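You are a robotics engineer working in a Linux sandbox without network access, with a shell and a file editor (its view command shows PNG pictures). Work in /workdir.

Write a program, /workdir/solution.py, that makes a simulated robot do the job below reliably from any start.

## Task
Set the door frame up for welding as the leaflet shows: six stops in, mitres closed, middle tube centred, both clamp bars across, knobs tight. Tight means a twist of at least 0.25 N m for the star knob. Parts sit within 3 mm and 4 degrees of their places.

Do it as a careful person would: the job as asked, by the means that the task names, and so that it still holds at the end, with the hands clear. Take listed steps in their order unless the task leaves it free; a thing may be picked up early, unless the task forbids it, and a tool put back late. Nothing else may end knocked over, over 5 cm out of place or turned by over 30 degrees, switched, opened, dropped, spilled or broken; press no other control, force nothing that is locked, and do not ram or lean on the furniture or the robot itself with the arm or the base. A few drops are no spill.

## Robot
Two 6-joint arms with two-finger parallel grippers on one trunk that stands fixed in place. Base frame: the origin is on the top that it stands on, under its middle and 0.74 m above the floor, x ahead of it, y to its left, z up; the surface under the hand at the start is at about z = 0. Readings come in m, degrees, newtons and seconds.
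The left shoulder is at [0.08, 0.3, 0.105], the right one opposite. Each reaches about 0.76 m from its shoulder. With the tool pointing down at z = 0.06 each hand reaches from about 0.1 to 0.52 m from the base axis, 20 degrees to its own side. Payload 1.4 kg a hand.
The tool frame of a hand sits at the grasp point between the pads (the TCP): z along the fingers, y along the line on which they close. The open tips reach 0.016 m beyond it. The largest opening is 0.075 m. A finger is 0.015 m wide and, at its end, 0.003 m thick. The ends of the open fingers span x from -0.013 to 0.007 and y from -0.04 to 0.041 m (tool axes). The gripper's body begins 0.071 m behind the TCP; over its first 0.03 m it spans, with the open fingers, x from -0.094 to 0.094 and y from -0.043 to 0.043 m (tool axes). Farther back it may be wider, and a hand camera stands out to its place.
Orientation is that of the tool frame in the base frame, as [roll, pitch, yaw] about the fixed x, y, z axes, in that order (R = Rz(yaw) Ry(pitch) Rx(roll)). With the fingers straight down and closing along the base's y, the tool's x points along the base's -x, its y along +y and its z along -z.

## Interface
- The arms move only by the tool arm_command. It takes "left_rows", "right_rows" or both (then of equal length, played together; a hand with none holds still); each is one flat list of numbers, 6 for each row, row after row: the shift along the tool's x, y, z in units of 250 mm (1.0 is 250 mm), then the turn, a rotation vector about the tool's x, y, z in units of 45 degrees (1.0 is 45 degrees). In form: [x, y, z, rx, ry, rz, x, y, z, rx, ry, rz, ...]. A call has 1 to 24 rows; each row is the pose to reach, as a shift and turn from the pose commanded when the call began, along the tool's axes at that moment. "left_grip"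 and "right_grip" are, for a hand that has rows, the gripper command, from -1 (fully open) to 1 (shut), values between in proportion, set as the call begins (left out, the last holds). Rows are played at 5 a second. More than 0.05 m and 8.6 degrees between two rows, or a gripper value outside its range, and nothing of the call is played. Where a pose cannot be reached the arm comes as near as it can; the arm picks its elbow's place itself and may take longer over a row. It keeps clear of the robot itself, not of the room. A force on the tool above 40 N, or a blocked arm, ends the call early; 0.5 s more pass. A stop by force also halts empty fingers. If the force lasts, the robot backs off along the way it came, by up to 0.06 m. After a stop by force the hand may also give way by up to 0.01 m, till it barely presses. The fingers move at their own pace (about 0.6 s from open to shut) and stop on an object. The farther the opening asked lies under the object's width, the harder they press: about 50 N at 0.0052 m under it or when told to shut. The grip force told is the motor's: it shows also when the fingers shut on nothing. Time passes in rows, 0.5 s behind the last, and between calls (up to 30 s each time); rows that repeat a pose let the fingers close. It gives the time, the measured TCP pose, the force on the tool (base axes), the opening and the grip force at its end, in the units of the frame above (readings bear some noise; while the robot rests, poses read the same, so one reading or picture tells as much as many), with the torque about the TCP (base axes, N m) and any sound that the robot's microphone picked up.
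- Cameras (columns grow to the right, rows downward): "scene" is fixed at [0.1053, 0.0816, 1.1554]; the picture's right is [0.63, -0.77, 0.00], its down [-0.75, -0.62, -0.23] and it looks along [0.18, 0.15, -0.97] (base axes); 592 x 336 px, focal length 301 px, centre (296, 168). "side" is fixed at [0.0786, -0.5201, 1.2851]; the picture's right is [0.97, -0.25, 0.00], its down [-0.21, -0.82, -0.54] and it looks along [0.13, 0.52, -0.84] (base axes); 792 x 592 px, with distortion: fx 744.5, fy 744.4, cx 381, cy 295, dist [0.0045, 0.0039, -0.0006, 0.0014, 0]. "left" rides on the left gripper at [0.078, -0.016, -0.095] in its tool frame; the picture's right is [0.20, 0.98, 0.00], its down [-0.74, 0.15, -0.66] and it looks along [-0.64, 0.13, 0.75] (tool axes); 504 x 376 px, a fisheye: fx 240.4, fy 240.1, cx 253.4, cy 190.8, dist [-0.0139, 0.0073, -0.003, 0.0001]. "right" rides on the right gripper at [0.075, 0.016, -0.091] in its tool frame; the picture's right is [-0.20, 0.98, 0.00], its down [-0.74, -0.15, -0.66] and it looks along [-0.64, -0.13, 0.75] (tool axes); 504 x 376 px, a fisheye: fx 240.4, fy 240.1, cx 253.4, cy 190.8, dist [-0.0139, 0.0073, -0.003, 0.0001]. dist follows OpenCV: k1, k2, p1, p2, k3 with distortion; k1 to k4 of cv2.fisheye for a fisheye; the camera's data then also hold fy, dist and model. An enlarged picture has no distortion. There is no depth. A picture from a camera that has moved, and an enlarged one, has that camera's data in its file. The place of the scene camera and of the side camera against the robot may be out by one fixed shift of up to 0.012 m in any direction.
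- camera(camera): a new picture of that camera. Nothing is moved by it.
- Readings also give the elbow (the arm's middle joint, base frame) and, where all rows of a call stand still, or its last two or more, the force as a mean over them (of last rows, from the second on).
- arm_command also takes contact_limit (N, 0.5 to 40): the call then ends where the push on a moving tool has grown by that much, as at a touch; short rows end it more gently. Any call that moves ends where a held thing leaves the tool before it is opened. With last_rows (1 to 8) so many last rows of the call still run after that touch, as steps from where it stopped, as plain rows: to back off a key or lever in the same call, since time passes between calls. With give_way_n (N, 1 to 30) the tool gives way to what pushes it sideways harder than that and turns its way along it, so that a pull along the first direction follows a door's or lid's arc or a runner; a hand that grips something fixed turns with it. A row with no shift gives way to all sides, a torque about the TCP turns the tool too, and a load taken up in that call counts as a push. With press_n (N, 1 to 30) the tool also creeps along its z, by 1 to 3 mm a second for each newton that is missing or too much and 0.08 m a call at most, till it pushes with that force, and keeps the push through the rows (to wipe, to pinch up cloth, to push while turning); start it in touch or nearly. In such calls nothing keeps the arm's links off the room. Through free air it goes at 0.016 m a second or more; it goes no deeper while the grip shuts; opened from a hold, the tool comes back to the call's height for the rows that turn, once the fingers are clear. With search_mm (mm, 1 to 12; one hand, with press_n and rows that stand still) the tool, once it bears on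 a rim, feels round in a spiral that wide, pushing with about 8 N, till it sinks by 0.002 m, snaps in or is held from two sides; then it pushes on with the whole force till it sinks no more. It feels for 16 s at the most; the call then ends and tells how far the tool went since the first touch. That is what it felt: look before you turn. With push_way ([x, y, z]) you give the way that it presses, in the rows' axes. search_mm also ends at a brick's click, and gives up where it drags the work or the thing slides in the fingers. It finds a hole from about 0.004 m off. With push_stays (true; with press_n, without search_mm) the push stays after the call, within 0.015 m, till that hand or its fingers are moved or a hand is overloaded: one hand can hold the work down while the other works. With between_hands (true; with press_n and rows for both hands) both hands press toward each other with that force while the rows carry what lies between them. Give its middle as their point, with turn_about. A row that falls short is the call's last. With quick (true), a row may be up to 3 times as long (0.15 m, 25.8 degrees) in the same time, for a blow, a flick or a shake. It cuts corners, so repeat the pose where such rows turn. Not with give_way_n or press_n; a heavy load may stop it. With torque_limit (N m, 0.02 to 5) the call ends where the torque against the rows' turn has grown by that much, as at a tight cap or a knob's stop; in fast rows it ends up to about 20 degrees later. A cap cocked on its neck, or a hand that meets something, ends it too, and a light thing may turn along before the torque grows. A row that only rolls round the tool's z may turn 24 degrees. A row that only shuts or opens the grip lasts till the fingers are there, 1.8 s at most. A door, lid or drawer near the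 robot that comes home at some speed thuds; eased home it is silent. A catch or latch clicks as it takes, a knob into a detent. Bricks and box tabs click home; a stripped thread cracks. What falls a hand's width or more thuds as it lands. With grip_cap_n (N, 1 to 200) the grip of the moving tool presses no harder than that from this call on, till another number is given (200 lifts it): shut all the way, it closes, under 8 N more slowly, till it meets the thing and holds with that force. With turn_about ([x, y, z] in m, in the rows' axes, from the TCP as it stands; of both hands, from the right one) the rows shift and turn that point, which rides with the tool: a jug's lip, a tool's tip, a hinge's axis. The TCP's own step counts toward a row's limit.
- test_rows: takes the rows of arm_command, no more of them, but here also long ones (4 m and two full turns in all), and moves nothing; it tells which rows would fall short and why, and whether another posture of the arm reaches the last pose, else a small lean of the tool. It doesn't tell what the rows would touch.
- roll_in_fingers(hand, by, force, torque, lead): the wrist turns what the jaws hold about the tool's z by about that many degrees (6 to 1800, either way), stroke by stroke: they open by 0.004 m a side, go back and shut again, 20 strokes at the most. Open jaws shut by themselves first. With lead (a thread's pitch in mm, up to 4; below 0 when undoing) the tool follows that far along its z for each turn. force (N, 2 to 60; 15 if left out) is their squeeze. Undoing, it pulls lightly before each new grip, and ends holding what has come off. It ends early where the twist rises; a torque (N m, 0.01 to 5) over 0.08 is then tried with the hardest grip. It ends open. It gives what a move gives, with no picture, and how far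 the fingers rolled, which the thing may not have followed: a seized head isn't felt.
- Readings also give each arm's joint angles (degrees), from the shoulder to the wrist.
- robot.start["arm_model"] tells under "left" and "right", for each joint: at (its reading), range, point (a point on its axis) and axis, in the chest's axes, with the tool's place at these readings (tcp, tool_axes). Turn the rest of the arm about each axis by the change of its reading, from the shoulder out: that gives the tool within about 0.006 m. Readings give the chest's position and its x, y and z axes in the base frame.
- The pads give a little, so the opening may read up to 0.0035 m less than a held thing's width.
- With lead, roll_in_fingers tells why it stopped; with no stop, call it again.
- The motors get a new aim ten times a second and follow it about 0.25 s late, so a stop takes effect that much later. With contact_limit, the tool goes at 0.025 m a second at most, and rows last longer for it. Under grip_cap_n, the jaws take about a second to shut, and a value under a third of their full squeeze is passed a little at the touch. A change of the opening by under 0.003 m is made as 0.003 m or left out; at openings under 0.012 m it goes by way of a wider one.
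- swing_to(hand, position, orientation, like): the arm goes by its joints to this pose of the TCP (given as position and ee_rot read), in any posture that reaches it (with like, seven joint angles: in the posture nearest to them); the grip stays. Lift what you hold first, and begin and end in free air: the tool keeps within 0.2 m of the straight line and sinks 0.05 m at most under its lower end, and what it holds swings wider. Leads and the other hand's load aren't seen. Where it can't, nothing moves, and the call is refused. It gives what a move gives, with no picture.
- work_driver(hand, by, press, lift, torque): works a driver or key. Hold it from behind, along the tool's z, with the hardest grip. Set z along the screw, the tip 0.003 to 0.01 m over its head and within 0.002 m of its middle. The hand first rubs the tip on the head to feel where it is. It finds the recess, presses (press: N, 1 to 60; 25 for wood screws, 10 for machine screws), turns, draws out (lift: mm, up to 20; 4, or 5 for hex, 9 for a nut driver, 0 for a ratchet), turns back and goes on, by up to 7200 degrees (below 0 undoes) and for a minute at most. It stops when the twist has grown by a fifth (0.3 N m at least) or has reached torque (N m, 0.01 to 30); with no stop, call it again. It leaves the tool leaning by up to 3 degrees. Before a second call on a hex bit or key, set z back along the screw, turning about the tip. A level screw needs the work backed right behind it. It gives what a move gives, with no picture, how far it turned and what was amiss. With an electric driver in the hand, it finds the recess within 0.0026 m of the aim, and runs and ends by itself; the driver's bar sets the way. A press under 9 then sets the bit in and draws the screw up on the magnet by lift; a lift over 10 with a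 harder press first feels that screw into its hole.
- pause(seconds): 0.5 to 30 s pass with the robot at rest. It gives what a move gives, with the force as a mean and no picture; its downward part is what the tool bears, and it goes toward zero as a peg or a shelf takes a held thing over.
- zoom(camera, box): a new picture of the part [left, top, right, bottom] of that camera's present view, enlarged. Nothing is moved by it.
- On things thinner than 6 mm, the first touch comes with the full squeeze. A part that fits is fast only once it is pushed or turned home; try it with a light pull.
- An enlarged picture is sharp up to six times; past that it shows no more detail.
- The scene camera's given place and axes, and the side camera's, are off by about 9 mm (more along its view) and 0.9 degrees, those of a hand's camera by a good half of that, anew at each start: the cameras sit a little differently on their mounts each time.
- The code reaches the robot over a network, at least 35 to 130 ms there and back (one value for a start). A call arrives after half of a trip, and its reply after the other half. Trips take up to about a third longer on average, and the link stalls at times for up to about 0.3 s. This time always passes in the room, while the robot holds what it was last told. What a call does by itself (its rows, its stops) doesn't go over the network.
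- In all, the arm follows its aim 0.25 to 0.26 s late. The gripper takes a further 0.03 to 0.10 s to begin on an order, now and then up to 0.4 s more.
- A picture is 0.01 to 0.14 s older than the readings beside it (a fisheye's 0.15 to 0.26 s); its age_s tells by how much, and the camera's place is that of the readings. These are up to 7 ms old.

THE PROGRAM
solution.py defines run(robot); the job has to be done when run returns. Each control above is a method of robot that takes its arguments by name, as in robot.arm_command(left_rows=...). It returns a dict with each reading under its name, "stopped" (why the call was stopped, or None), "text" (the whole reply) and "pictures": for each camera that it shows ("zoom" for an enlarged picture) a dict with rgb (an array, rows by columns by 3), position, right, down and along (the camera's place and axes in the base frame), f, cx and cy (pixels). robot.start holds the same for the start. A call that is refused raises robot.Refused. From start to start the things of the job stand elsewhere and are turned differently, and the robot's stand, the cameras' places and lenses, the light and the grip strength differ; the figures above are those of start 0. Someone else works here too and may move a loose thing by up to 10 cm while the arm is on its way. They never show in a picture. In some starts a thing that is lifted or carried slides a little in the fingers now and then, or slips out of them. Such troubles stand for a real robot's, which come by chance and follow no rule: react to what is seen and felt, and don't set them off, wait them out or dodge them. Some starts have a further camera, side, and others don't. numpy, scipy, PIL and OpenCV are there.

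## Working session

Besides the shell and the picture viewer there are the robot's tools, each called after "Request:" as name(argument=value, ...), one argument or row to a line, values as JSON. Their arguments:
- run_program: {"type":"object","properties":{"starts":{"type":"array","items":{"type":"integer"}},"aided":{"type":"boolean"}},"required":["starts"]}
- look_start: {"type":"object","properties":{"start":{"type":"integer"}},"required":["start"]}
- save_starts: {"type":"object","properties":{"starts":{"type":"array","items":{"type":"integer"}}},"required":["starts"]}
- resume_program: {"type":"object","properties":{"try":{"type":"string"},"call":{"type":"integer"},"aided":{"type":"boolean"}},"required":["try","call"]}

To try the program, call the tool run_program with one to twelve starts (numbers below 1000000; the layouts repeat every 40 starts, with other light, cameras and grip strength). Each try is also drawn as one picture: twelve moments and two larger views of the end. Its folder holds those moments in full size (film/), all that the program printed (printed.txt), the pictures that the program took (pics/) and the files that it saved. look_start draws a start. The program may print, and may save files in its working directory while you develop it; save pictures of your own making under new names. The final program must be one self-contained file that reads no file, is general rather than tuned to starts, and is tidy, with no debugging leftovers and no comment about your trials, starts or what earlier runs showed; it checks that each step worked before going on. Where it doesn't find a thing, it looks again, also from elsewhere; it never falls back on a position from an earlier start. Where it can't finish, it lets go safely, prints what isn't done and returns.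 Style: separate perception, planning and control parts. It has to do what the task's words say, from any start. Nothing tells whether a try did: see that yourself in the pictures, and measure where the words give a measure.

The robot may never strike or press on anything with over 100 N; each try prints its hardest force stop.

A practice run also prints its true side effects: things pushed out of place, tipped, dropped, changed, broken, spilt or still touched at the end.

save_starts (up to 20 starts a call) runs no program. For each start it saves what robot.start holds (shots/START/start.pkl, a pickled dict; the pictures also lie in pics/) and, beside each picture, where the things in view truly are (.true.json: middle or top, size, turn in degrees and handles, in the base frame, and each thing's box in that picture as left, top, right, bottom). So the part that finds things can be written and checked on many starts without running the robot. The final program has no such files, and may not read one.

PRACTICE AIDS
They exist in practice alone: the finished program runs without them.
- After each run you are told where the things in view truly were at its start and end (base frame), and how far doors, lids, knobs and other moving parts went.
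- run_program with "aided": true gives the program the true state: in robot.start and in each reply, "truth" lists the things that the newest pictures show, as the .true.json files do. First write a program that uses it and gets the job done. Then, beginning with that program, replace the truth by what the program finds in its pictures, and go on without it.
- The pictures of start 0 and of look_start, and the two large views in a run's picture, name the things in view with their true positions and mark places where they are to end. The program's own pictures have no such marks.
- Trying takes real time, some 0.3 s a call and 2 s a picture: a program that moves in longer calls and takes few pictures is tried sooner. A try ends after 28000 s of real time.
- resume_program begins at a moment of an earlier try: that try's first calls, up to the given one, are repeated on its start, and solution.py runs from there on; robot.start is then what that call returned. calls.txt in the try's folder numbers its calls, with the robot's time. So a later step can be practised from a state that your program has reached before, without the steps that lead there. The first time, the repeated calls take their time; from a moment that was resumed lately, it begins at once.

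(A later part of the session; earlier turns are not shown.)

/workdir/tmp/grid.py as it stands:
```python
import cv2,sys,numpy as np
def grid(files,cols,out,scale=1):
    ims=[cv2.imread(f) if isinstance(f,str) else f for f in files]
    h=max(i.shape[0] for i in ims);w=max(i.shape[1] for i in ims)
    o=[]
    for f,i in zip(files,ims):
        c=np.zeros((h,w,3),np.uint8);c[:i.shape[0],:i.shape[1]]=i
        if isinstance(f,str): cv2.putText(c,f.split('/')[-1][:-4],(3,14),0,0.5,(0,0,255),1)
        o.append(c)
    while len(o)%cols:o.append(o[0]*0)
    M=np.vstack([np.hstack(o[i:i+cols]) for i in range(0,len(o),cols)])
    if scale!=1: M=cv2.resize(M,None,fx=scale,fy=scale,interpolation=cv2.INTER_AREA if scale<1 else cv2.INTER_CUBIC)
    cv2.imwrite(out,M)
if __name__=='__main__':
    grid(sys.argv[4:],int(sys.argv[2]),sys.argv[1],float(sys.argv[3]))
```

```bash
cd /workdir && cat src/50_control.py src/60_job.py dev/debug.py dev/lib.py dev/tplan.py
```

```text
# ======================================================================================
# Control
# ======================================================================================

class Stopped(Trouble):
    """The robot ended a move early."""


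def fewest_joints(J, error):
    """Joint changes that take most of an error away, using no more joints than pays."""
    best = (np.inf, None)
    for used in itertools.product((False, True), repeat=6):
        part = J * used
        change = np.linalg.solve(part.T @ part + 0.5 * np.eye(6), part.T @ error)
        cost = ((error - part @ change) ** 2).sum() + 0.25 * sum(used) + 0.5 * change @ change
        if any(used) and cost < best[0]:
            best = (cost, change)
    return best[1]


class Arm:
    """Drives one arm by its joints and makes up for their friction and backlash.

    A joint trails its command by a lag that depends on the way it last moved, and the link
    trails the motor by the backlash. Joint angles in and out of this class are the links'.
    """
    LAG = np.array([[-0.42, -1.25, -1.40, -1.35, -1.0, -0.75], [0.42, 1.15, 0.90, 1.30, 1.0, 0.75]])
    BACKLASH = np.array([0.16, 0.10, 0.03, 0.21, 0.25, 0.20])
    BREAKAWAY = np.array([0.25, 0.35, 0.30, 0.35, 0.30, 0.25])      # what a pulse needs beyond the lag
    REST = 0.75                                                     # share of the lag kept at rest
    ROW_SHIFT, ROW_TURN = 0.042, np.radians(7.8)

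    def __init__(self, robot, hand):
        self.robot, self.hand = robot, hand
        self._take(robot.start)
        self.eye = View(robot.start['pictures'][hand])
        self.model = ArmModel(hand, inverse(self.read_pose) @ self.eye.given)
        self.lag, self.breakaway = self.LAG.copy(), np.tile(self.BREAKAWAY, (2, 1))
        self.way, self.command = np.ones(6), self.read
        self.load = None            # the part in the fingers
        self.held = None            # its pose in the tool frame

    # ---- state

    def _take(self, reply):
        rotation = Rotation.from_euler('xyz', reply[self.hand + '_ee_rot'], degrees=True).as_matrix()
        self.read_pose = pose(reply[self.hand + '_position'], rotation)
        self.read = joint_angles(self.hand, self.read_pose)
        if not np.isfinite(self.read).all():
            self.read = np.delete(np.array(reply[self.hand + '_joint angles'], float), 2)
        self.width, self.reply = reply[self.hand + '_width'], reply

    @property
    def q(self):
        return self.read - self.BACKLASH * self.way

    @property
    def tool(self):
        return self.model.tool(self.q)

    @property
    def fingers(self):
        return Body(finger_shape(round(self.width / MM)), self.tool)

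    @staticmethod
    def _friction(q):
        """How the friction scales with the posture: the shoulder's grows with the reach."""
        scale = np.ones(6)
        scale[1] = 0.5 + 0.66 * np.sin(np.radians(q[1])) + 0.35 * np.sin(np.radians(q[1] + q[2] - ELBOW_BEND))
        return np.maximum(scale, 0.5)

    def _command_for(self, q, share=1.0):
        return q + self.BACKLASH * self.way + share * np.where(self.way > 0, self.lag[1], self.lag[0]) * self._friction(q)

    # ---- calls

    def anchor(self):
        """Gives the arm an absolute command, from which the relative rows count. Needs free air."""
        q = np.clip(self.read, JOINT_MIN + 1, JOINT_MAX - 1)
        T = tool_pose(self.hand, q)
        self._take(self.robot.swing_to(
            hand=self.hand, position=T[:3, 3].tolist(), like=np.insert(q, 2, 0).tolist(),
            orientation=Rotation.from_matrix(T[:3, :3]).as_euler('xyz', degrees=True).tolist()))
        self.command = q

    def _play(self, commands, **options):
        """Plays joint commands as rows, split where a row or a call would be too long."""
        joints = [self.command]
        for q in np.clip(commands, JOINT_MIN + 0.3, JOINT_MAX - 0.3):
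            for count in itertools.count(1):
                between = np.linspace(joints[-1], q, count + 1)
                T = tool_pose(self.hand, between)
                steps = as_step(inverse(T[:-1]) @ T[1:])
                if norm(steps[:, :3]).max() < self.ROW_SHIFT and norm(steps[:, 3:]).max() < self.ROW_TURN:
                    break
            joints += list(between[1:])
        joints = np.array(joints[1:])
        for batch in np.array_split(joints, -(-len(joints) // 18)):
            steps = as_step(inverse(tool_pose(self.hand, self.command)) @ tool_pose(self.hand, batch))
            rows = steps / np.repeat([0.25, np.pi / 4], 3)
            self._take(self.robot.arm_command(**{self.hand + '_rows': rows.ravel().tolist()}, **options))
            self.command = batch[-1]
            if self.reply['stopped']:
                self.command = self.read.copy()
                raise Stopped(self.reply['stopped'])

    # ---- moves

    def follow(self, path, free=True, **options):
        """Moves through joint angles; in free air the joints' lags are learnt from the outcome."""
        last, command, commands, travel = self.q, self.command, [], np.zeros(6)
        for q in path:
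            moving, before = abs(q - last) > 0.08, self.way
            self.way = np.where(moving, np.sign(q - last), self.way)
            if (self.way != before).any() or not commands:
                commands.append(np.where(moving & ((self.way != before) | (not commands)),
                                         self._command_for(last, self.REST), command))
            command = np.where(moving, self._command_for(q), command)
            commands.append(command)
            travel = travel * (self.way == before) + moving * abs(q - last)
            last = np.where(moving, q, last)
        self._play(commands + [command], **options)
        if free:
            seen = (self.command - self.read) / self._friction(self.read)
            for joint in np.flatnonzero(travel > 0.8):
                side = int(self.way[joint] > 0)
                usual = self.LAG[side, joint]
                self.lag[side, joint] += 0.3 * (np.clip(seen[joint], usual - 0.8, usual + 0.8) - self.lag[side, joint])

    def move_to(self, tool, step=0.012, **options):
        self.follow(straight(self.model, self.tool, tool, step), **options)

    def nudge(self, change):
        """Moves joints by fractions of a degree: a short pulse breaks each loose, friction stops it."""
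        before, moving = self.q, change != 0
        self.way = np.where(moving, np.sign(change), self.way)
        side, joints = (self.way > 0).astype(int), np.arange(6)
        rest = np.where(moving, self._command_for(before, self.REST), self.command)
        pulse = self._command_for(before + 1.2 * change) + self.way * self.breakaway[side, joints]
        after = self._command_for(before + change, self.REST)
        self._play([rest, np.where(moving, pulse, rest), np.where(moving, after, rest)])
        short = (change - (self.q - before)) * self.way
        self.breakaway[side, joints] += moving * np.clip(0.6 * short, -0.15, 0.15)
        self.breakaway = np.clip(self.breakaway, -0.3, 0.9)

    def settle(self, target, point=None, shift=0.5 * MM, height=MM, lean=0.6, spin=0.4, rounds=12):
        """Brings the tool to a pose, judged at a point that rides with it. Tells whether it got there."""
        point = target[:3, 3] if point is None else point
        scale = np.array([shift, shift, height, lean, lean, spin])
        for _ in range(rounds):
            wanted = target @ inverse(self.tool)
            here = apply(inverse(wanted), point[None])[0]
            error = np.r_[point - here, np.degrees(as_step(wanted)[3:])] / scale
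            if max(norm(error[:2]), abs(error[2]), norm(error[3:5]), abs(error[5])) < 1:
                return True
            self.nudge(np.clip(fewest_joints(self.model.jacobian(self.q, here) / scale[:, None], error), -2, 2))
        return False

    def set_opening(self, opening, rows=4, **options):
        self._play([self.command] * rows, **{self.hand + '_grip': 1 - 2 * min(opening / FULL_OPENING, 1)}, **options)

    # ---- pictures

    def look(self, points=None, margin=0):
        """A picture from the hand: the whole, or enlarged round some points."""
        camera = self.eye.camera = self.tool @ self.model.mount
        if points is None:
            picture = self.robot.camera(camera=self.hand)['pictures'][self.hand]
        else:
            pixels, border = self.eye.pixels(points), margin / self.eye.pixel_size(points).mean()
            low = np.clip(pixels.min(0) - border, 0, self.eye.size - 20)
            high = np.clip(pixels.max(0) + border, low + 20, self.eye.size)
            picture = self.robot.zoom(camera=self.hand, box=[*map(float, low), *map(float, high)])['pictures']['zoom']
        return View(picture, camera)


def overview(robot, tiles=3):
    """A sharp picture of all that the scene camera sees."""
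    whole = robot.camera(camera='scene')['pictures']['scene']
    size = np.array(whole['rgb'].shape[1::-1]) / tiles
    boxes = [np.r_[corner * size, (corner + 1) * size].tolist() for corner in lattice(range(tiles), range(tiles))]
    return View(stitch(whole, [robot.zoom(camera='scene', box=box)['pictures']['zoom'] for box in boxes], tiles))


# ======================================================================================
# The job
# ======================================================================================

class Job:
    """Sets the frame up step by step; after any trouble it looks again and goes on from what it sees."""

    def __init__(self, robot):
        self.robot, self.world, self.scene_camera = robot, None, None
        self.arms = {hand: Arm(robot, hand) for hand in HANDS}
        self.models = {hand: arm.model for hand, arm in self.arms.items()}

    # ---- getting about

    def travel(self, arm, q):
        """Takes one arm through the air to a posture, with the other one parked."""
        for other in self.arms.values():
            if other is not arm and q is not PARKED:
                self.park(other)
        points = hand_shape(arm.hand, round(arm.width / MM)).skin[::4]
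        if arm.load:
            points = np.r_[points, apply(arm.held, arm.load.shape.skin[::2])]
        arm.follow(plan_path(arm.model, arm.q, q, points, obstacles(self.world, self.models, arm.hand, arm.load)))

    def hover_over(self, arm, tool):
        arm.model.fix = np.eye(4)
        q = arm.model.solve(raised(tool, HOVER))
        if not np.isfinite(q).all():
            raise Trouble('a place is out of reach')
        self.travel(arm, q)

    def park(self, arm):
        if abs(arm.q - PARKED).max() > 4:
            self.travel(arm, PARKED)

    # ---- looking

    def get_ready(self):
        rest = {hand: arm.q for hand, arm in self.arms.items()}
        for arm in self.arms.values():
            arm.anchor()
            arm.follow([np.r_[arm.q[0], PARKED[1:]], PARKED])
        view = overview(self.robot)
        self.world = find_furniture(view)
        self.scene_camera = view.camera
        update_parts(view, self.world, [model.trunk(PARKED) for model in self.models.values()])
        for hand, arm in self.arms.items():
            self.calibrate(arm, rest[hand])

    def calibrate(self, arm, rest):
        world, sightings = self.world, []
        for q in calibration_postures(arm.model, world, obstacles(world, self.models, arm.hand)):
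            self.travel(arm, q)
            view = arm.look(apply(world.plate.pose, HOLES), 0.015)
            if match_holes(view, world.plate.pose) and align_on_plate([view], world, 3 * MM, 1)[1] > 0.4:
                sightings.append((arm.q, view.camera))
        calibrate(arm.model, sightings, rest)

    def survey(self):
        for arm in self.arms.values():
            self.park(arm)
        view = overview(self.robot)
        view.camera = self.scene_camera
        update_parts(view, self.world, [model.trunk(PARKED) for model in self.models.values()])

    def sight_plate(self, arm, near, parts=()):
        """Corrects the arm's model by what its camera sees of the plate round a point."""
        view = arm.look(near + at_height(ring(0.085, 8), 0))
        fix, share = align_on_plate([view], self.world, 2.5 * MM, 0.5, [arm.fingers, *parts], searches=1)
        if share < 0.35:
            raise Trouble('the plate does not show')
        arm.model.fix = fix @ arm.model.fix

    def sight_part(self, arm, part):
        """Finds a part under the hand again and corrects the arm's model by it."""
        others = [arm.fingers, *self.world.bodies(part)]
        view = arm.look(part.corners, 0.02)
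        found, share = fit_body(part, [view], [4 * MM, 4 * MM, 3 * MM, 0, 0, 3], others)
        if share < 0.4:
            self.world.parts.remove(part)
            raise Trouble(f'a {part.kind.name} is not where it was')
        shift = pose(part.position - found[:3, 3])
        arm.model.fix, part.pose = shift @ arm.model.fix, shift @ found

    def sight_load(self, arm):
        """Finds how the held part sits in the fingers."""
        part = arm.load
        part.pose = arm.tool @ arm.held
        view = arm.look(part.corners, 0.008)
        part.pose, share = fit_body(part, [view], [2.5 * MM, 0.8 * MM, 2.5 * MM, 0.5, 2, 0.5], [arm.fingers], arm.tool[:3, :3])
        if share < 0.35:
            raise Trouble(f'the {part.kind.name} does not show in the fingers')
        arm.held = inverse(arm.tool) @ part.pose

    # ---- handling

    def pick(self, hold):
        arm, part = self.arms[hold.hand], hold.site.part
        twin = inverse(part.pose) @ hold.at
        arm.set_opening(hold.opening, rows=1)
        self.hover_over(arm, hold.tool)
        self.sight_part(arm, part)
        part.pose = part.pose @ twin
        tool = part.pose @ hold.grasp
        slack = (hold.opening - hold.width) / 8
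        for height in (0.022, 0):
            arm.move_to(raised(tool, height))
            arm.settle(raised(tool, height), shift=slack, height=1.5 * MM + height, lean=1.2, spin=1, rounds=6)
        arm.set_opening(0)
        if abs(arm.width + 1.5 * MM - hold.width) > 4.5 * MM:
            raise Trouble(f'the fingers missed a {part.kind.name}')
        arm.load, arm.held, part.seat = part, inverse(arm.tool) @ part.pose, None
        arm.held = pose(-Y * (arm.held @ pose(hold.grasp[:3, 3]))[1, 3]) @ arm.held
        arm.move_to(raised(arm.tool, HOVER))

    def bring_load(self, arm, at, **precision):
        """Brings the held part to a pose near by."""
        arm.move_to(at @ inverse(arm.held), precision.pop('step', 0.012))
        return arm.settle(at @ inverse(arm.held), at[:3, 3], **precision)

    def release(self, arm, opening, at):
        arm.set_opening(opening)
        arm.load.pose, arm.load = at, None
        arm.move_to(raised(arm.tool, HOVER))

    def put_down(self, hold):
        arm = self.arms[hold.hand]
        self.hover_over(arm, hold.tool)
        self.sight_load(arm)
        self.bring_load(arm, raised(hold.at, 0.01), shift=3 * MM, height=2 * MM, lean=1.2, spin=2, rounds=3)
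        arm.move_to(raised(hold.at, -4 * MM) @ inverse(arm.held), 3 * MM, free=False)
        self.release(arm, hold.opening, hold.at)

    def put_in_seat(self, hold):
        arm = self.arms[hold.hand]
        part, entry = arm.load, arm.load.kind.entry
        self.hover_over(arm, hold.tool)
        self.sight_load(arm)
        self.sight_plate(arm, hold.at[:3, 3])
        self.bring_load(arm, hold.at @ pose(entry))
        if part.kind is KNOB:
            return self.screw_on(arm, hold)
        if part.kind is STOP:
            arm.move_to(raised(hold.at, -4 * MM) @ inverse(arm.held), 3 * MM, free=False)
        else:
            arm.move_to(hold.at @ pose(entry * Y + 2 * MM * Z) @ inverse(arm.held), 4 * MM, free=False)
            self.bring_load(arm, raised(hold.at, MM), shift=0.4 * MM, spin=0.25)
        self.release(arm, hold.opening, hold.at)
        part.seat = hold.site.seat
        self.inspect(arm, part, hold.at)

    def inspect(self, arm, part, seat):
        self.sight_plate(arm, seat[:3, 3])
        view = arm.look(part.corners, 0.008)
        spread = [0.3 * MM, 0.3 * MM, 3 * MM, 1, 1, 0] if part.kind is STOP else [2 * MM, 2 * MM, 0.2 * MM, 0, 0, 1.5]
        part.pose, share = fit_body(part, [view], spread, [arm.fingers, *self.world.bodies(part)], seat[:3, :3])
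        return as_step(inverse(seat) @ part.pose), share

    def screw_on(self, arm, hold):
        raise SystemExit

    # ---- the whole

    def let_go(self):
        for arm in self.arms.values():
            if abs(arm.q - PARKED).max() > 4:
                arm.set_opening(min(arm.width + 0.014, FULL_OPENING))
                arm.load = None
                arm.move_to(raised(arm.tool, 0.03))

    def work(self):
        for kind, _ in STEPS:
            for _ in range(16):
                seats = self.world.open_seats(kind)
                loose = [part for part in self.world.of_kind(kind) if not part.seat]
                if not seats:
                    break
                try:
                    for model in self.models.values():
                        model.fix = np.eye(4)
                    move = loose and plan_move(self.world, self.models, loose, seats)
                    if not move:
                        print('no plan', kind.name)
                        break
                    self.pick(move[0])
                    (self.put_in_seat if move[1].site.seat else self.put_down)(move[1])
                except Trouble as trouble:
                    print(trouble)
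                    self.let_go()
                    self.survey()


def run(robot):
    job = Job(robot)
    job.get_ready()
    job.work()
# ---- development hooks
import pickle, time, traceback, builtins
np.set_printoptions(linewidth=200, suppress=True, precision=2)
_LOG = open('log.txt', 'w'); _S = dict(n=0, depth=0, t=0., calls=0, job=None, ims=[], sheet=0)
def log(*a):
    builtins.print('%5.0f %4d' % (_S['t'], _S['calls']), ' ' * _S['depth'], *a, file=_LOG, flush=True)
def print(*a):
    log('PRINT', *a); builtins.print(*a); _S['prints'] = _S.get('prints', 0) + 1
    if _S['prints'] > _S.get('maxprints', 5): raise SystemExit
def _st(T):
    s = as_step(T); return np.r_[s[:3] * 1e3, np.degrees(s[3:])].round(1)
def _wrap(cls, name, before=None, after=None):
    f = getattr(cls, name)
    def g(self, *a, **k):
        if before: log(name, before(self, *a, **k))
        _S['depth'] += 1
        try: r = f(self, *a, **k)
        finally: _S['depth'] -= 1
        if after: log(name, '->', after(self, r, *a, **k))
        return r
    setattr(cls, name, g)
def _overlay(view, body, others, size=300):
    P = view.pixels(visible_marks(body, view, others)[0]); k = size / view.size.max()
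    im = np.zeros((size, size, 3), np.uint8); r = cv2.resize(view.rgb[:, :, ::-1], None, fx=k, fy=k, interpolation=cv2.INTER_AREA); im[:r.shape[0], :r.shape[1]] = r[:size, :size]
    for p in (P + .5) * k - .5: cv2.circle(im, tuple((p * 16).round().astype(int).tolist()), 8, (0, 0, 255), -1, cv2.LINE_AA, 4)
    return im
def _flush():
    ims = _S['ims']
    if not ims: return
    ims += [ims[0] * 0] * (-len(ims) % 5)
    cv2.imwrite('sheet%02d.jpg' % _S['sheet'], np.vstack([np.hstack(ims[i:i + 5]) for i in range(0, len(ims), 5)])); _S['sheet'] += 1; _S['ims'] = []
_fit = fit_body
def fit_body(body, views, spread, others=(), *a, **k):
    p, s = _fit(body, views, spread, others, *a, **k)
    if views[0].size.max() < 600 and _S.get('ready') and not _S.get('quiet'):
        name = getattr(getattr(body, 'kind', None), 'name', 'plate'); _S['n'] += 1
        log('fit#%d' % _S['n'], name, 'share %.2f' % s, 'moved', np.r_[(p[:3, 3] - body.position) * 1e3, _st(p @ inverse(body.pose))[3:]].round(1))
        im = _overlay(views[0], Body(body.shape, p), others); cv2.putText(im, '%d %.2f' % (_S['n'], s), (3, 14), 0, .5, (255, 0, 0), 2); _S['ims'].append(im)
        if len(_S['ims']) == 20: _flush()
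    return p, s
def _take_after(self, reply, f=Arm._take):
    f(self, reply); _S['t'] = reply.get('time', 0)
    if reply.get('stopped'): log('STOPPED', reply['stopped'])
    for line in reply.get('text', '').split('\n'):
        if 'sound' in line or 'heard' in line: log('SOUND', line[:200])
Arm._take = _take_after
def _err(arm, T): return 'err', np.r_[(arm.tool - T)[:3, 3] * 1e3, _st(arm.tool @ inverse(T))[3:]].round(1), 'F', arm.reply[arm.hand + '_force']
def _fmt(t): return ' '.join(map(str, t))
_wrap(Arm, 'move_to', after=lambda s, r, T, *a, **k: _fmt(_err(s, T)))
_wrap(Arm, 'settle', after=lambda s, r, T, *a, **k: _fmt((r, *_err(s, T))))
_wrap(Arm, 'set_opening', after=lambda s, r, o, *a, **k: '%.1f w %.1f' % (o * 1e3, s.width * 1e3))
def _h(s, h): return '%s %s %s at %s lean %d gap %d q %s' % (h.hand, h.site.kind.name, h.site.seat, (h.at[:3, 3] * 1e3).round(), angle_between(h.tool[:3, 2], -Z), round((h.opening - h.width) * 1e3), s.models[h.hand].solve(h.tool).round())
for _n in ('pick', 'put_down', 'put_in_seat'): _wrap(Job, _n, before=_h)
def _parts(s, *a): return ' '.join('%s%s%s' % (p.kind.name.replace(' ', '')[:5], (p.position * 1e3).round().astype(int).tolist(), '+' if p.seat else '') for p in s.world.parts) + ' n=%d' % len(s.world.parts)
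_wrap(Job, 'survey', after=_parts)
_wrap(Job, 'get_ready', after=lambda s, r: (_S.update(ready=1), _fmt((s.world.plate.position, _parts(s))))[1])
_wrap(Job, 'inspect', after=lambda s, r, arm, part, seat, *a: _fmt((part.kind.name, _st(inverse(seat) @ part.pose))))
_cal = calibrate
def calibrate(model, sightings, rest):
    e = _cal(model, sightings, rest); log('calibrate', model.hand, len(sightings), '%.2f' % e, model.zero, model.foot[:3, 3] * 1e3); return e
class _Robot:
    def __init__(self, r): self._r = r
    def __getattr__(self, n):
        v = getattr(self._r, n)
        if n in ('start', 'Refused'): return v
        def g(*a, **k):
            _S['calls'] += 1; return v(*a, **k)
        return g
_run = run
def run(robot):
    t0 = time.time()
    try: _run(_Robot(robot))
    except SystemExit: log('exit')
    except Exception: log(traceback.format_exc()); builtins.print(traceback.format_exc()[-600:])
    log('END real %.0f cpu %.0f' % (time.time() - t0, time.process_time())); _flush()
import glob,sys,pickle
sys.path.insert(0,'/workdir/tmp')
from grid import grid
for _f in sorted(glob.glob('/workdir/src/*.py')): exec(compile(open(_f).read(),_f,'exec'))
np.set_printoptions(linewidth=200,suppress=True,precision=2)
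def overlay(view,bodies,others=(),k=1,crop=True,col=(0,0,255),size=500):
    im=view.rgb[:,:,::-1].copy();P=[view.pixels(visible_marks(b,view,[o for o in others if o is not b])[0]) for b in bodies]
    P=np.concatenate(P);lo=np.zeros(2)
    if crop and len(P):
        c=(P.min(0)+P.max(0))/2;r=np.ptp(P,axis=0).max()/2+12;lo=c-r;k=size/(2*r)
        im=cv2.warpAffine(im,np.array([[k,0,-lo[0]*k],[0,k,-lo[1]*k]]),(size,size),flags=cv2.INTER_CUBIC)
    elif k!=1: im=cv2.warpAffine(im,np.array([[k,0,0],[0,k,0.]]),tuple(int(v*k) for v in view.size),flags=cv2.INTER_CUBIC)
    for p in (P-lo)*k: cv2.circle(im,tuple((p*16).round().astype(int).tolist()),12,col,-1,cv2.LINE_AA,4)
    return im
def label(im,t):
    cv2.putText(im,t,(3,14),0,0.5,(0,0,0),3);cv2.putText(im,t,(3,14),0,0.5,(255,255,255),1);return im
exec(open('/workdir/dev/lib.py').read())
import time,json
NAMES={'round stop':STOP,'long frame tube':LONG_TUBE,'short frame tube':SHORT_TUBE,'middle tube':MIDDLE_TUBE,'clamp bar':BAR,'star knob':KNOB}
def truth_pose(t):
    k=NAMES[t['name']];yaw=t['yaw']+{LONG_TUBE:180,SHORT_TUBE:180,BAR:90}.get(k,0)
    return pose(t['centre'])@turn(Z,yaw)@turn(Y,t['tilt'] if t['tilt']>45 else 0)
def layout(n):
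    T={}
    for f in glob.glob(f'/workdir/shots/{n}/pics/*.true.json'):
        for t in json.load(open(f))['things']: T[t['name'],tuple(t['centre'])]=t
    S=pickle.load(open(f'/workdir/shots/{n}/start.pkl','rb'))
    PX,P=json.load(open('/workdir/tmp/plates.json'))[str(n)]
    w=World(pose([PX,P,PLATE_TOP]));w.rack=Body(RACK,pose([PX-.0555,P-.2895,RACK_TOP]))
    w.table=oblong(PX-.4,PX+.45,P-.65,P+.65);w.wall=Body(Shape(block(800,820,-1000,1000,0,120)),pose([PX-.35,0,0]))
    for t in T.values():
        if t['name'] in NAMES: w.parts.append(Part(NAMES[t['name']],truth_pose(t)))
        elif 'leaflet' in t['name']: w.leaflet=Body(LEAFLET,pose([*t['centre'][:2],0])@turn(Z,t['yaw']+90)@pose([-.0965,0,0]))
    ms={}
    for h in HANDS:
        M=inverse(pose(S[h+'_position'],Rotation.from_euler('xyz',S[h+'_ee_rot'],degrees=True).as_matrix()))@View(S['pictures'][h]).given
        ms[h]=ArmModel(h,M)
    return w,ms
def simulate(w,ms,verbose=False):
    out=[];Q={h:PARKED.copy() for h in HANDS};worst=0
    for kind,seats in STEPS:
        seats=dict(seats)
        for _ in range(20):
            parts=[p for p in w.parts if p.kind is kind and not p.seat]
            if not parts or not seats: break
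            t0=time.time();m=plan_move(w,ms,parts,seats);worst=max(worst,time.time()-t0)
            if not m: out.append('FAIL %s %s'%(kind.name,[(p.position.round(3).tolist(),int(heading(p.pose[:3,0] if p.pose[2,2]>.5 else p.pose[:3,2]))) for p in parts]));break
            a,b=m;h=a.hand;M=ms[h];p=a.site.part
            try:
                q=M.solve(raised(a.tool,HOVER));pts=hand_shape(h,round(a.opening/MM)).skin[::4]
                plan_path(M,Q[h],q,pts,obstacles(w,ms,h));q2=M.solve(raised(b.tool,HOVER))
                plan_path(M,q,q2,np.r_[pts,apply(inverse(a.grasp),kind.shape.skin[::2])],obstacles(w,ms,h,p));Q={k:PARKED.copy() for k in HANDS};Q[h]=q2
            except Trouble as e: out.append('NOPATH')
            p.pose=b.at;p.seat=b.site.seat;seats.pop(p.seat,None)
            out.append('%s%s%d/%d%s%s'%(kind.name[0] if kind not in(SHORT_TUBE,KNOB) else 'hk'[kind is KNOB],h[0].upper(),angle_between(a.tool[:3,2],-Z),angle_between(b.tool[:3,2],-Z),'' if p.seat else '*','!'*(int(a.opening-a.width<.008)+int(b.opening-b.width<.008))))
    return out,worst
if __name__=='__main__':
    for n in map(int,sys.argv[1:]):
        w,ms=layout(n);t0=time.time();out,worst=simulate(w,ms)
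        print(n,'y%.2f'%w.plate.position[1],len(w.parts),'t%.0f/%.1f'%(time.time()-t0,worst),' '.join(out),flush=True)
```

View /workdir/start0/pics/000_side.png

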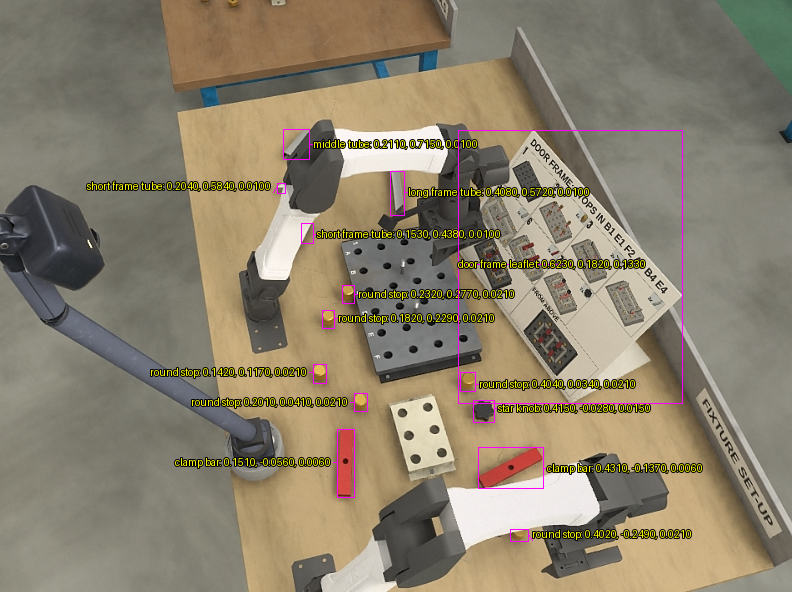

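```bash
cd /workdir && (OMP_NUM_THREADS=1 OPENBLAS_NUM_THREADS=1 nohup python3 dev/tplan.py $(seq 0 39) > tmp/plan_all.txt 2>&1 &) ; cat solution.py; ls runs/016_start2 | head -30; head -c 1500 runs/016_start2/calls.txt; tail -n 5 runs/016_start2/calls.txt | cut -c1-300; tail -n 60 runs/016_start2/log.txt | cut -c1-200
```

```text
import numpy as np, cv2
def run(robot):
    out=open('log.txt','w')
    def show(tag,r):
        t=[(x['name'][:5],x['centre'],x['yaw'],x['tilt']) for x in robot.camera(camera='right').get('truth',[]) if ('knob' in x['name'] or 'bar' in x['name']) and abs(x['centre'][1]+.05)<.03]
        print(tag,r['time'],r['right_position'],r['right_ee_rot'],r['right_force'],r['right_ft_torque'],r['right_width'],r['stopped'],t,file=out)
        print('   ',[l for l in r['text'].split('\n') if not l.startswith(('left','right','chest','time'))],{k:v for k,v in r.items() if not k.startswith(('left','right','chest','time','text','pictures','truth'))},file=out,flush=True)
    show('start',robot.start)
    show('press',robot.arm_command(right_rows=[0]*6*8,press_n=4))
    for i in range(4):
        r=robot.roll_in_fingers(hand='right',by=[180,360,1800,1800][i],force=15,torque=0.4,lead=1.25)
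        show('roll',r)
        if r['stopped'] : break
calls.txt
film
film.png
log.txt
pics
printed.txt
sheet00.jpg
sheet01.jpg
sheet02.jpg
sheet03.jpg
solution.py
1 0.8 s swing_to
2 3.8 s arm_command
3 6.6 s arm_command
4 7.5 s swing_to
5 10.5 s arm_command
6 13.3 s arm_command
7 13.4 s camera
8 13.5 s zoom
9 13.6 s zoom
10 13.7 s zoom
11 13.8 s zoom
12 13.9 s zoom
13 14.0 s zoom
14 14.1 s zoom
15 14.2 s zoom
16 14.3 s zoom
17 32.8 s arm_command
18 36.2 s arm_command
19 39.4 s arm_command
20 39.5 s zoom
21 43.0 s arm_command
22 43.1 s zoom
23 45.9 s arm_command
24 46.0 s zoom
25 50.3 s arm_command
26 50.4 s zoom
27 54.0 s arm_command
28 54.0 s zoom
29 57.1 s arm_command
30 57.2 s zoom
31 60.7 s arm_command
32 60.8 s zoom
33 64.8 s arm_command
34 64.8 s zoom
35 67.5 s arm_command
36 67.6 s zoom
37 71.3 s arm_command
38 71.4 s zoom
39 75.5 s arm_command
40 79.2 s arm_command
41 82.8 s arm_command
42 86.2 s arm_command
43 89.4 s arm_command
44 89.5 s zoom
45 92.9 s arm_command
46 93.0 s zoom
47 95.7 s arm_command
48 95.8 s zoom
49 99.9 s arm_command
50 100.0 s zoom
51 103.5 s arm_command
52 103.6 s zoom
53 106.7 s arm_command
54 106.8 s zoom
55 110.3 s arm_command
56 110.3 s zoom
57 114.2 s arm_command
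58 114.3 s zoom
59 117.1 s arm_command
60 117.2 s zoom
61 120.9 s arm_command
62 121.0 s zoom
63 123.0 s arm_command
64 126.8 s arm_command
65 130.6 s arm_command
66 134.5 s arm_command
67 138.3 s arm_command
68 142.1 s arm_command
69 142.1 s zoom
70 143.8 s arm_command
71 145.2 s arm_command
72 146.4 s arm_command
73 148.0 s arm_command
74 149.8 s arm_command
75 153.9 s arm_command
76 157.7 s arm_command
77 157.8 s zoom
78 157.9 s zoom
79 491 750.0 s arm_command
492 751.2 s arm_command
493 752.4 s arm_command
494 753.6 s arm_command
495 754.8 s arm_command
  608  396  pick right clamp bar None at [ 448. -248.    6.] lean 10 gap 16 q [   9.   32.   86.   65.   80. -105.]
  609  397   set_opening -> 40.0 w 39.9
  628  404   fit#56 clamp bar share 0.82 moved [-2.3 -1.8 -2.1  0.   0.  -0.7]
  630  405   move_to -> err [-0.5  2.3  1.4  0.   0.   0.2] F [0.3, 0.9, 1.6]
  632  406   settle -> True err [-0.6  1.3  1.   0.   0.  -0. ] F [-1.1, 0.0, 0.5]
  633  407   move_to -> err [-1.7  1.  -0.6  0.1 -0.1 -0.2] F [-0.2, -0.2, 1.9]
  633  407   settle -> True err [-1.7  1.  -0.6  0.1 -0.1 -0.2] F [-0.2, -0.2, 1.9]
  635  408   set_opening -> 0.0 w 23.5
  636  409   move_to -> err [-0.5 -0.5 -3.6 -0.1  0.4 -0.1] F [2.0, 0.2, -2.7]
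  636  409  put_in_seat right clamp bar the right stud at [340. -52.  49.] lean 10 gap 16 q [39. 26. 86. 61. 96. 36.]
  642  412   fit#57 clamp bar share 0.79 moved [ 0.2 -0.1  0.3 -0.1  0.6  0.5]
  642  413   fit#58 plate share 0.80 moved [-1.9 -0.5 -0.  -0.1  0.3  0.1]
  644  414   move_to -> err [ 0.2 -1.3 -0.3  0.   0.4 -0.5] F [3.1, 2.5, 0.5]
  645  415   settle -> True err [ 0.2 -0.2 -0.4 -0.2  0.1 -0.1] F [2.1, 1.8, 0.3]
  648  416   move_to -> err [ 0.6  0.  -0.9 -0.1 -0.2  0.1] F [0.0, 0.6, -0.1]
  649  417   move_to -> err [ 1.6  0.5 -0.   0.1 -0.3  0. ] F [-0.1, -0.8, 0.0]
  664  429   settle -> False err [ 1.5  0.6 -0.4  0.1 -0.3 -0. ] F [1.9, 0.3, -0.7]
  665  430   set_opening -> 40.0 w 39.5
  667  431   move_to -> err [ 0.7  0.6  1.3  0.2 -0.2 -0.1] F [0.0, -0.6, -1.3]
  667  432    fit#59 plate share 0.73 moved [ 2.4  0.1  0.1  0.1 -0.3  0. ]
  667  433    fit#60 clamp bar share 0.78 moved [-0.   0.6 -0.1  0.   0.  -0.2]
  667  433   inspect -> clamp bar [-0.   0.6 -0.1  0.   0.  -0.2]
  667  433  pick right clamp bar None at [ 578. -291.    6.] lean 20 gap 16 q [  5.  52.  52.  64. 105.  47.]
  668  434   set_opening -> 40.0 w 39.5
  672  436   fit#61 clamp bar share 0.93 moved [ 1.2  0.  -1.1  0.   0.  -0.1]
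  674  437   move_to -> err [ 0.1 -3.9 -3.2 -0.1  0.3 -0.4] F [0.2, -0.5, 1.8]
  675  438   settle -> True err [ 0.4 -0.3 -4.1  0.   0.2 -0.1] F [-0.1, -0.3, 0.0]
  677  439   move_to -> err [-0.8 -0.3 -0.9  0.  -0.  -0. ] F [4.1, 0.7, 0.3]
  677  439   settle -> True err [-0.8 -0.3 -0.9  0.  -0.  -0. ] F [4.1, 0.7, 0.3]
  678  440   set_opening -> 0.0 w 23.3
  680  441   move_to -> err [-3.2  0.3 -4.8  0.1  0.6  0.1] F [-8.7, -2.3, -3.8]
  680  441  put_in_seat right clamp bar the left stud at [339.  48.  49.] lean 20 gap 16 q [ 55.  33.  76.  61. 106.  51.]
  685  443   fit#62 clamp bar share 0.91 moved [ 1.9 -0.6 -0.   0.1 -0.4 -1. ]
  685  444   fit#63 plate share 0.68 moved [ 0.2 -1.8  0.8  0.1  0.2 -0.1]
  687  445   move_to -> err [-3.9  1.8 -1.1 -0.3  0.3  0.6] F [2.6, 4.4, 0.8]
  695  452   settle -> True err [0.4 0.  0.4 0.  0.1 0.2] F [0.9, 2.4, -0.4]
  698  453   move_to -> err [ 0.3  2.  -2.   0.   0.2 -0.1] F [-0.6, -0.5, 3.4]
  699  454   move_to -> err [ 0.5  1.9 -1.4  0.1  0.2 -0.3] F [1.5, 3.5, -0.9]
  714  466   settle -> False err [ 0.9  2.1  0.1  0.5 -0.2  0. ] F [1.3, 2.5, -1.4]
  715  467   set_opening -> 40.0 w 40.2
  717  468   move_to -> err [ 1.3  1.2  0.3 -0.1  0.   0. ] F [-3.0, -5.0, -1.8]
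  717  469    fit#64 plate share 0.60 moved [-0.1  3.2 -0.1  0.2 -0.1 -0. ]
  717  470    fit#65 clamp bar share 0.87 moved [ 1.3  0.5 -0.   0.   0.   0.4]
  717  470   inspect -> clamp bar [ 1.3  0.4 -0.   0.   0.   0.4]
  717  470  pick right star knob None at [ 457. -347.   14.] lean 0 gap 16 q [-11.  39.  74.  68.  90.  54.]
  719  471   set_opening -> 52.0 w 52.2
  723  473   fit#66 star knob share 0.59 moved [-1.1 -0.9 -3.4  0.   0.  -0.4]
  725  474   move_to -> err [ 1.8 -3.9  2.3 -0.  -0.4 -0.5] F [5.2, -1.8, 1.3]
  726  475   settle -> True err [ 0.6  0.5  1.7 -0.1 -0.7 -0.1] F [4.9, -1.3, 1.7]
  727  476   move_to -> err [-1.2  0.4 -2.4  0.2  0.5 -0.1] F [-1.5, 0.8, 1.3]
  732  480   settle -> True err [-0.4  0.   0.6  0.  -0.5  0.1] F [-1.3, -0.4, 0.0]
  734  481   set_opening -> 0.0 w 34.8
  736  482   move_to -> err [-1.5  0.5  0.  -0.  -0.2  0. ] F [0.6, -0.2, -2.7]
  736  482  put_in_seat right star knob the right stud at [340. -52.  69.] lean 0 gap 16 q [ 47.  28.  79.  74.  90. -76.]
  743  485   fit#67 star knob share 0.49 moved [-0.5  1.3  1.  -0.9 -0.6 -0.1]
  743  486   fit#68 plate share 0.69 moved [-1.3  0.  -0.1 -0.   0.2 -0.1]
  745  487   move_to -> err [-1.7  3.5  1.2 -0.  -0.2  0.7] F [3.8, 3.4, 0.8]
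  755  495   settle -> True err [-0.  -0.2  0.  -0.2  0.  -0.1] F [1.8, 2.8, 0.5]
  755  495  exit
  755  495  END real 363 cpu 31
```

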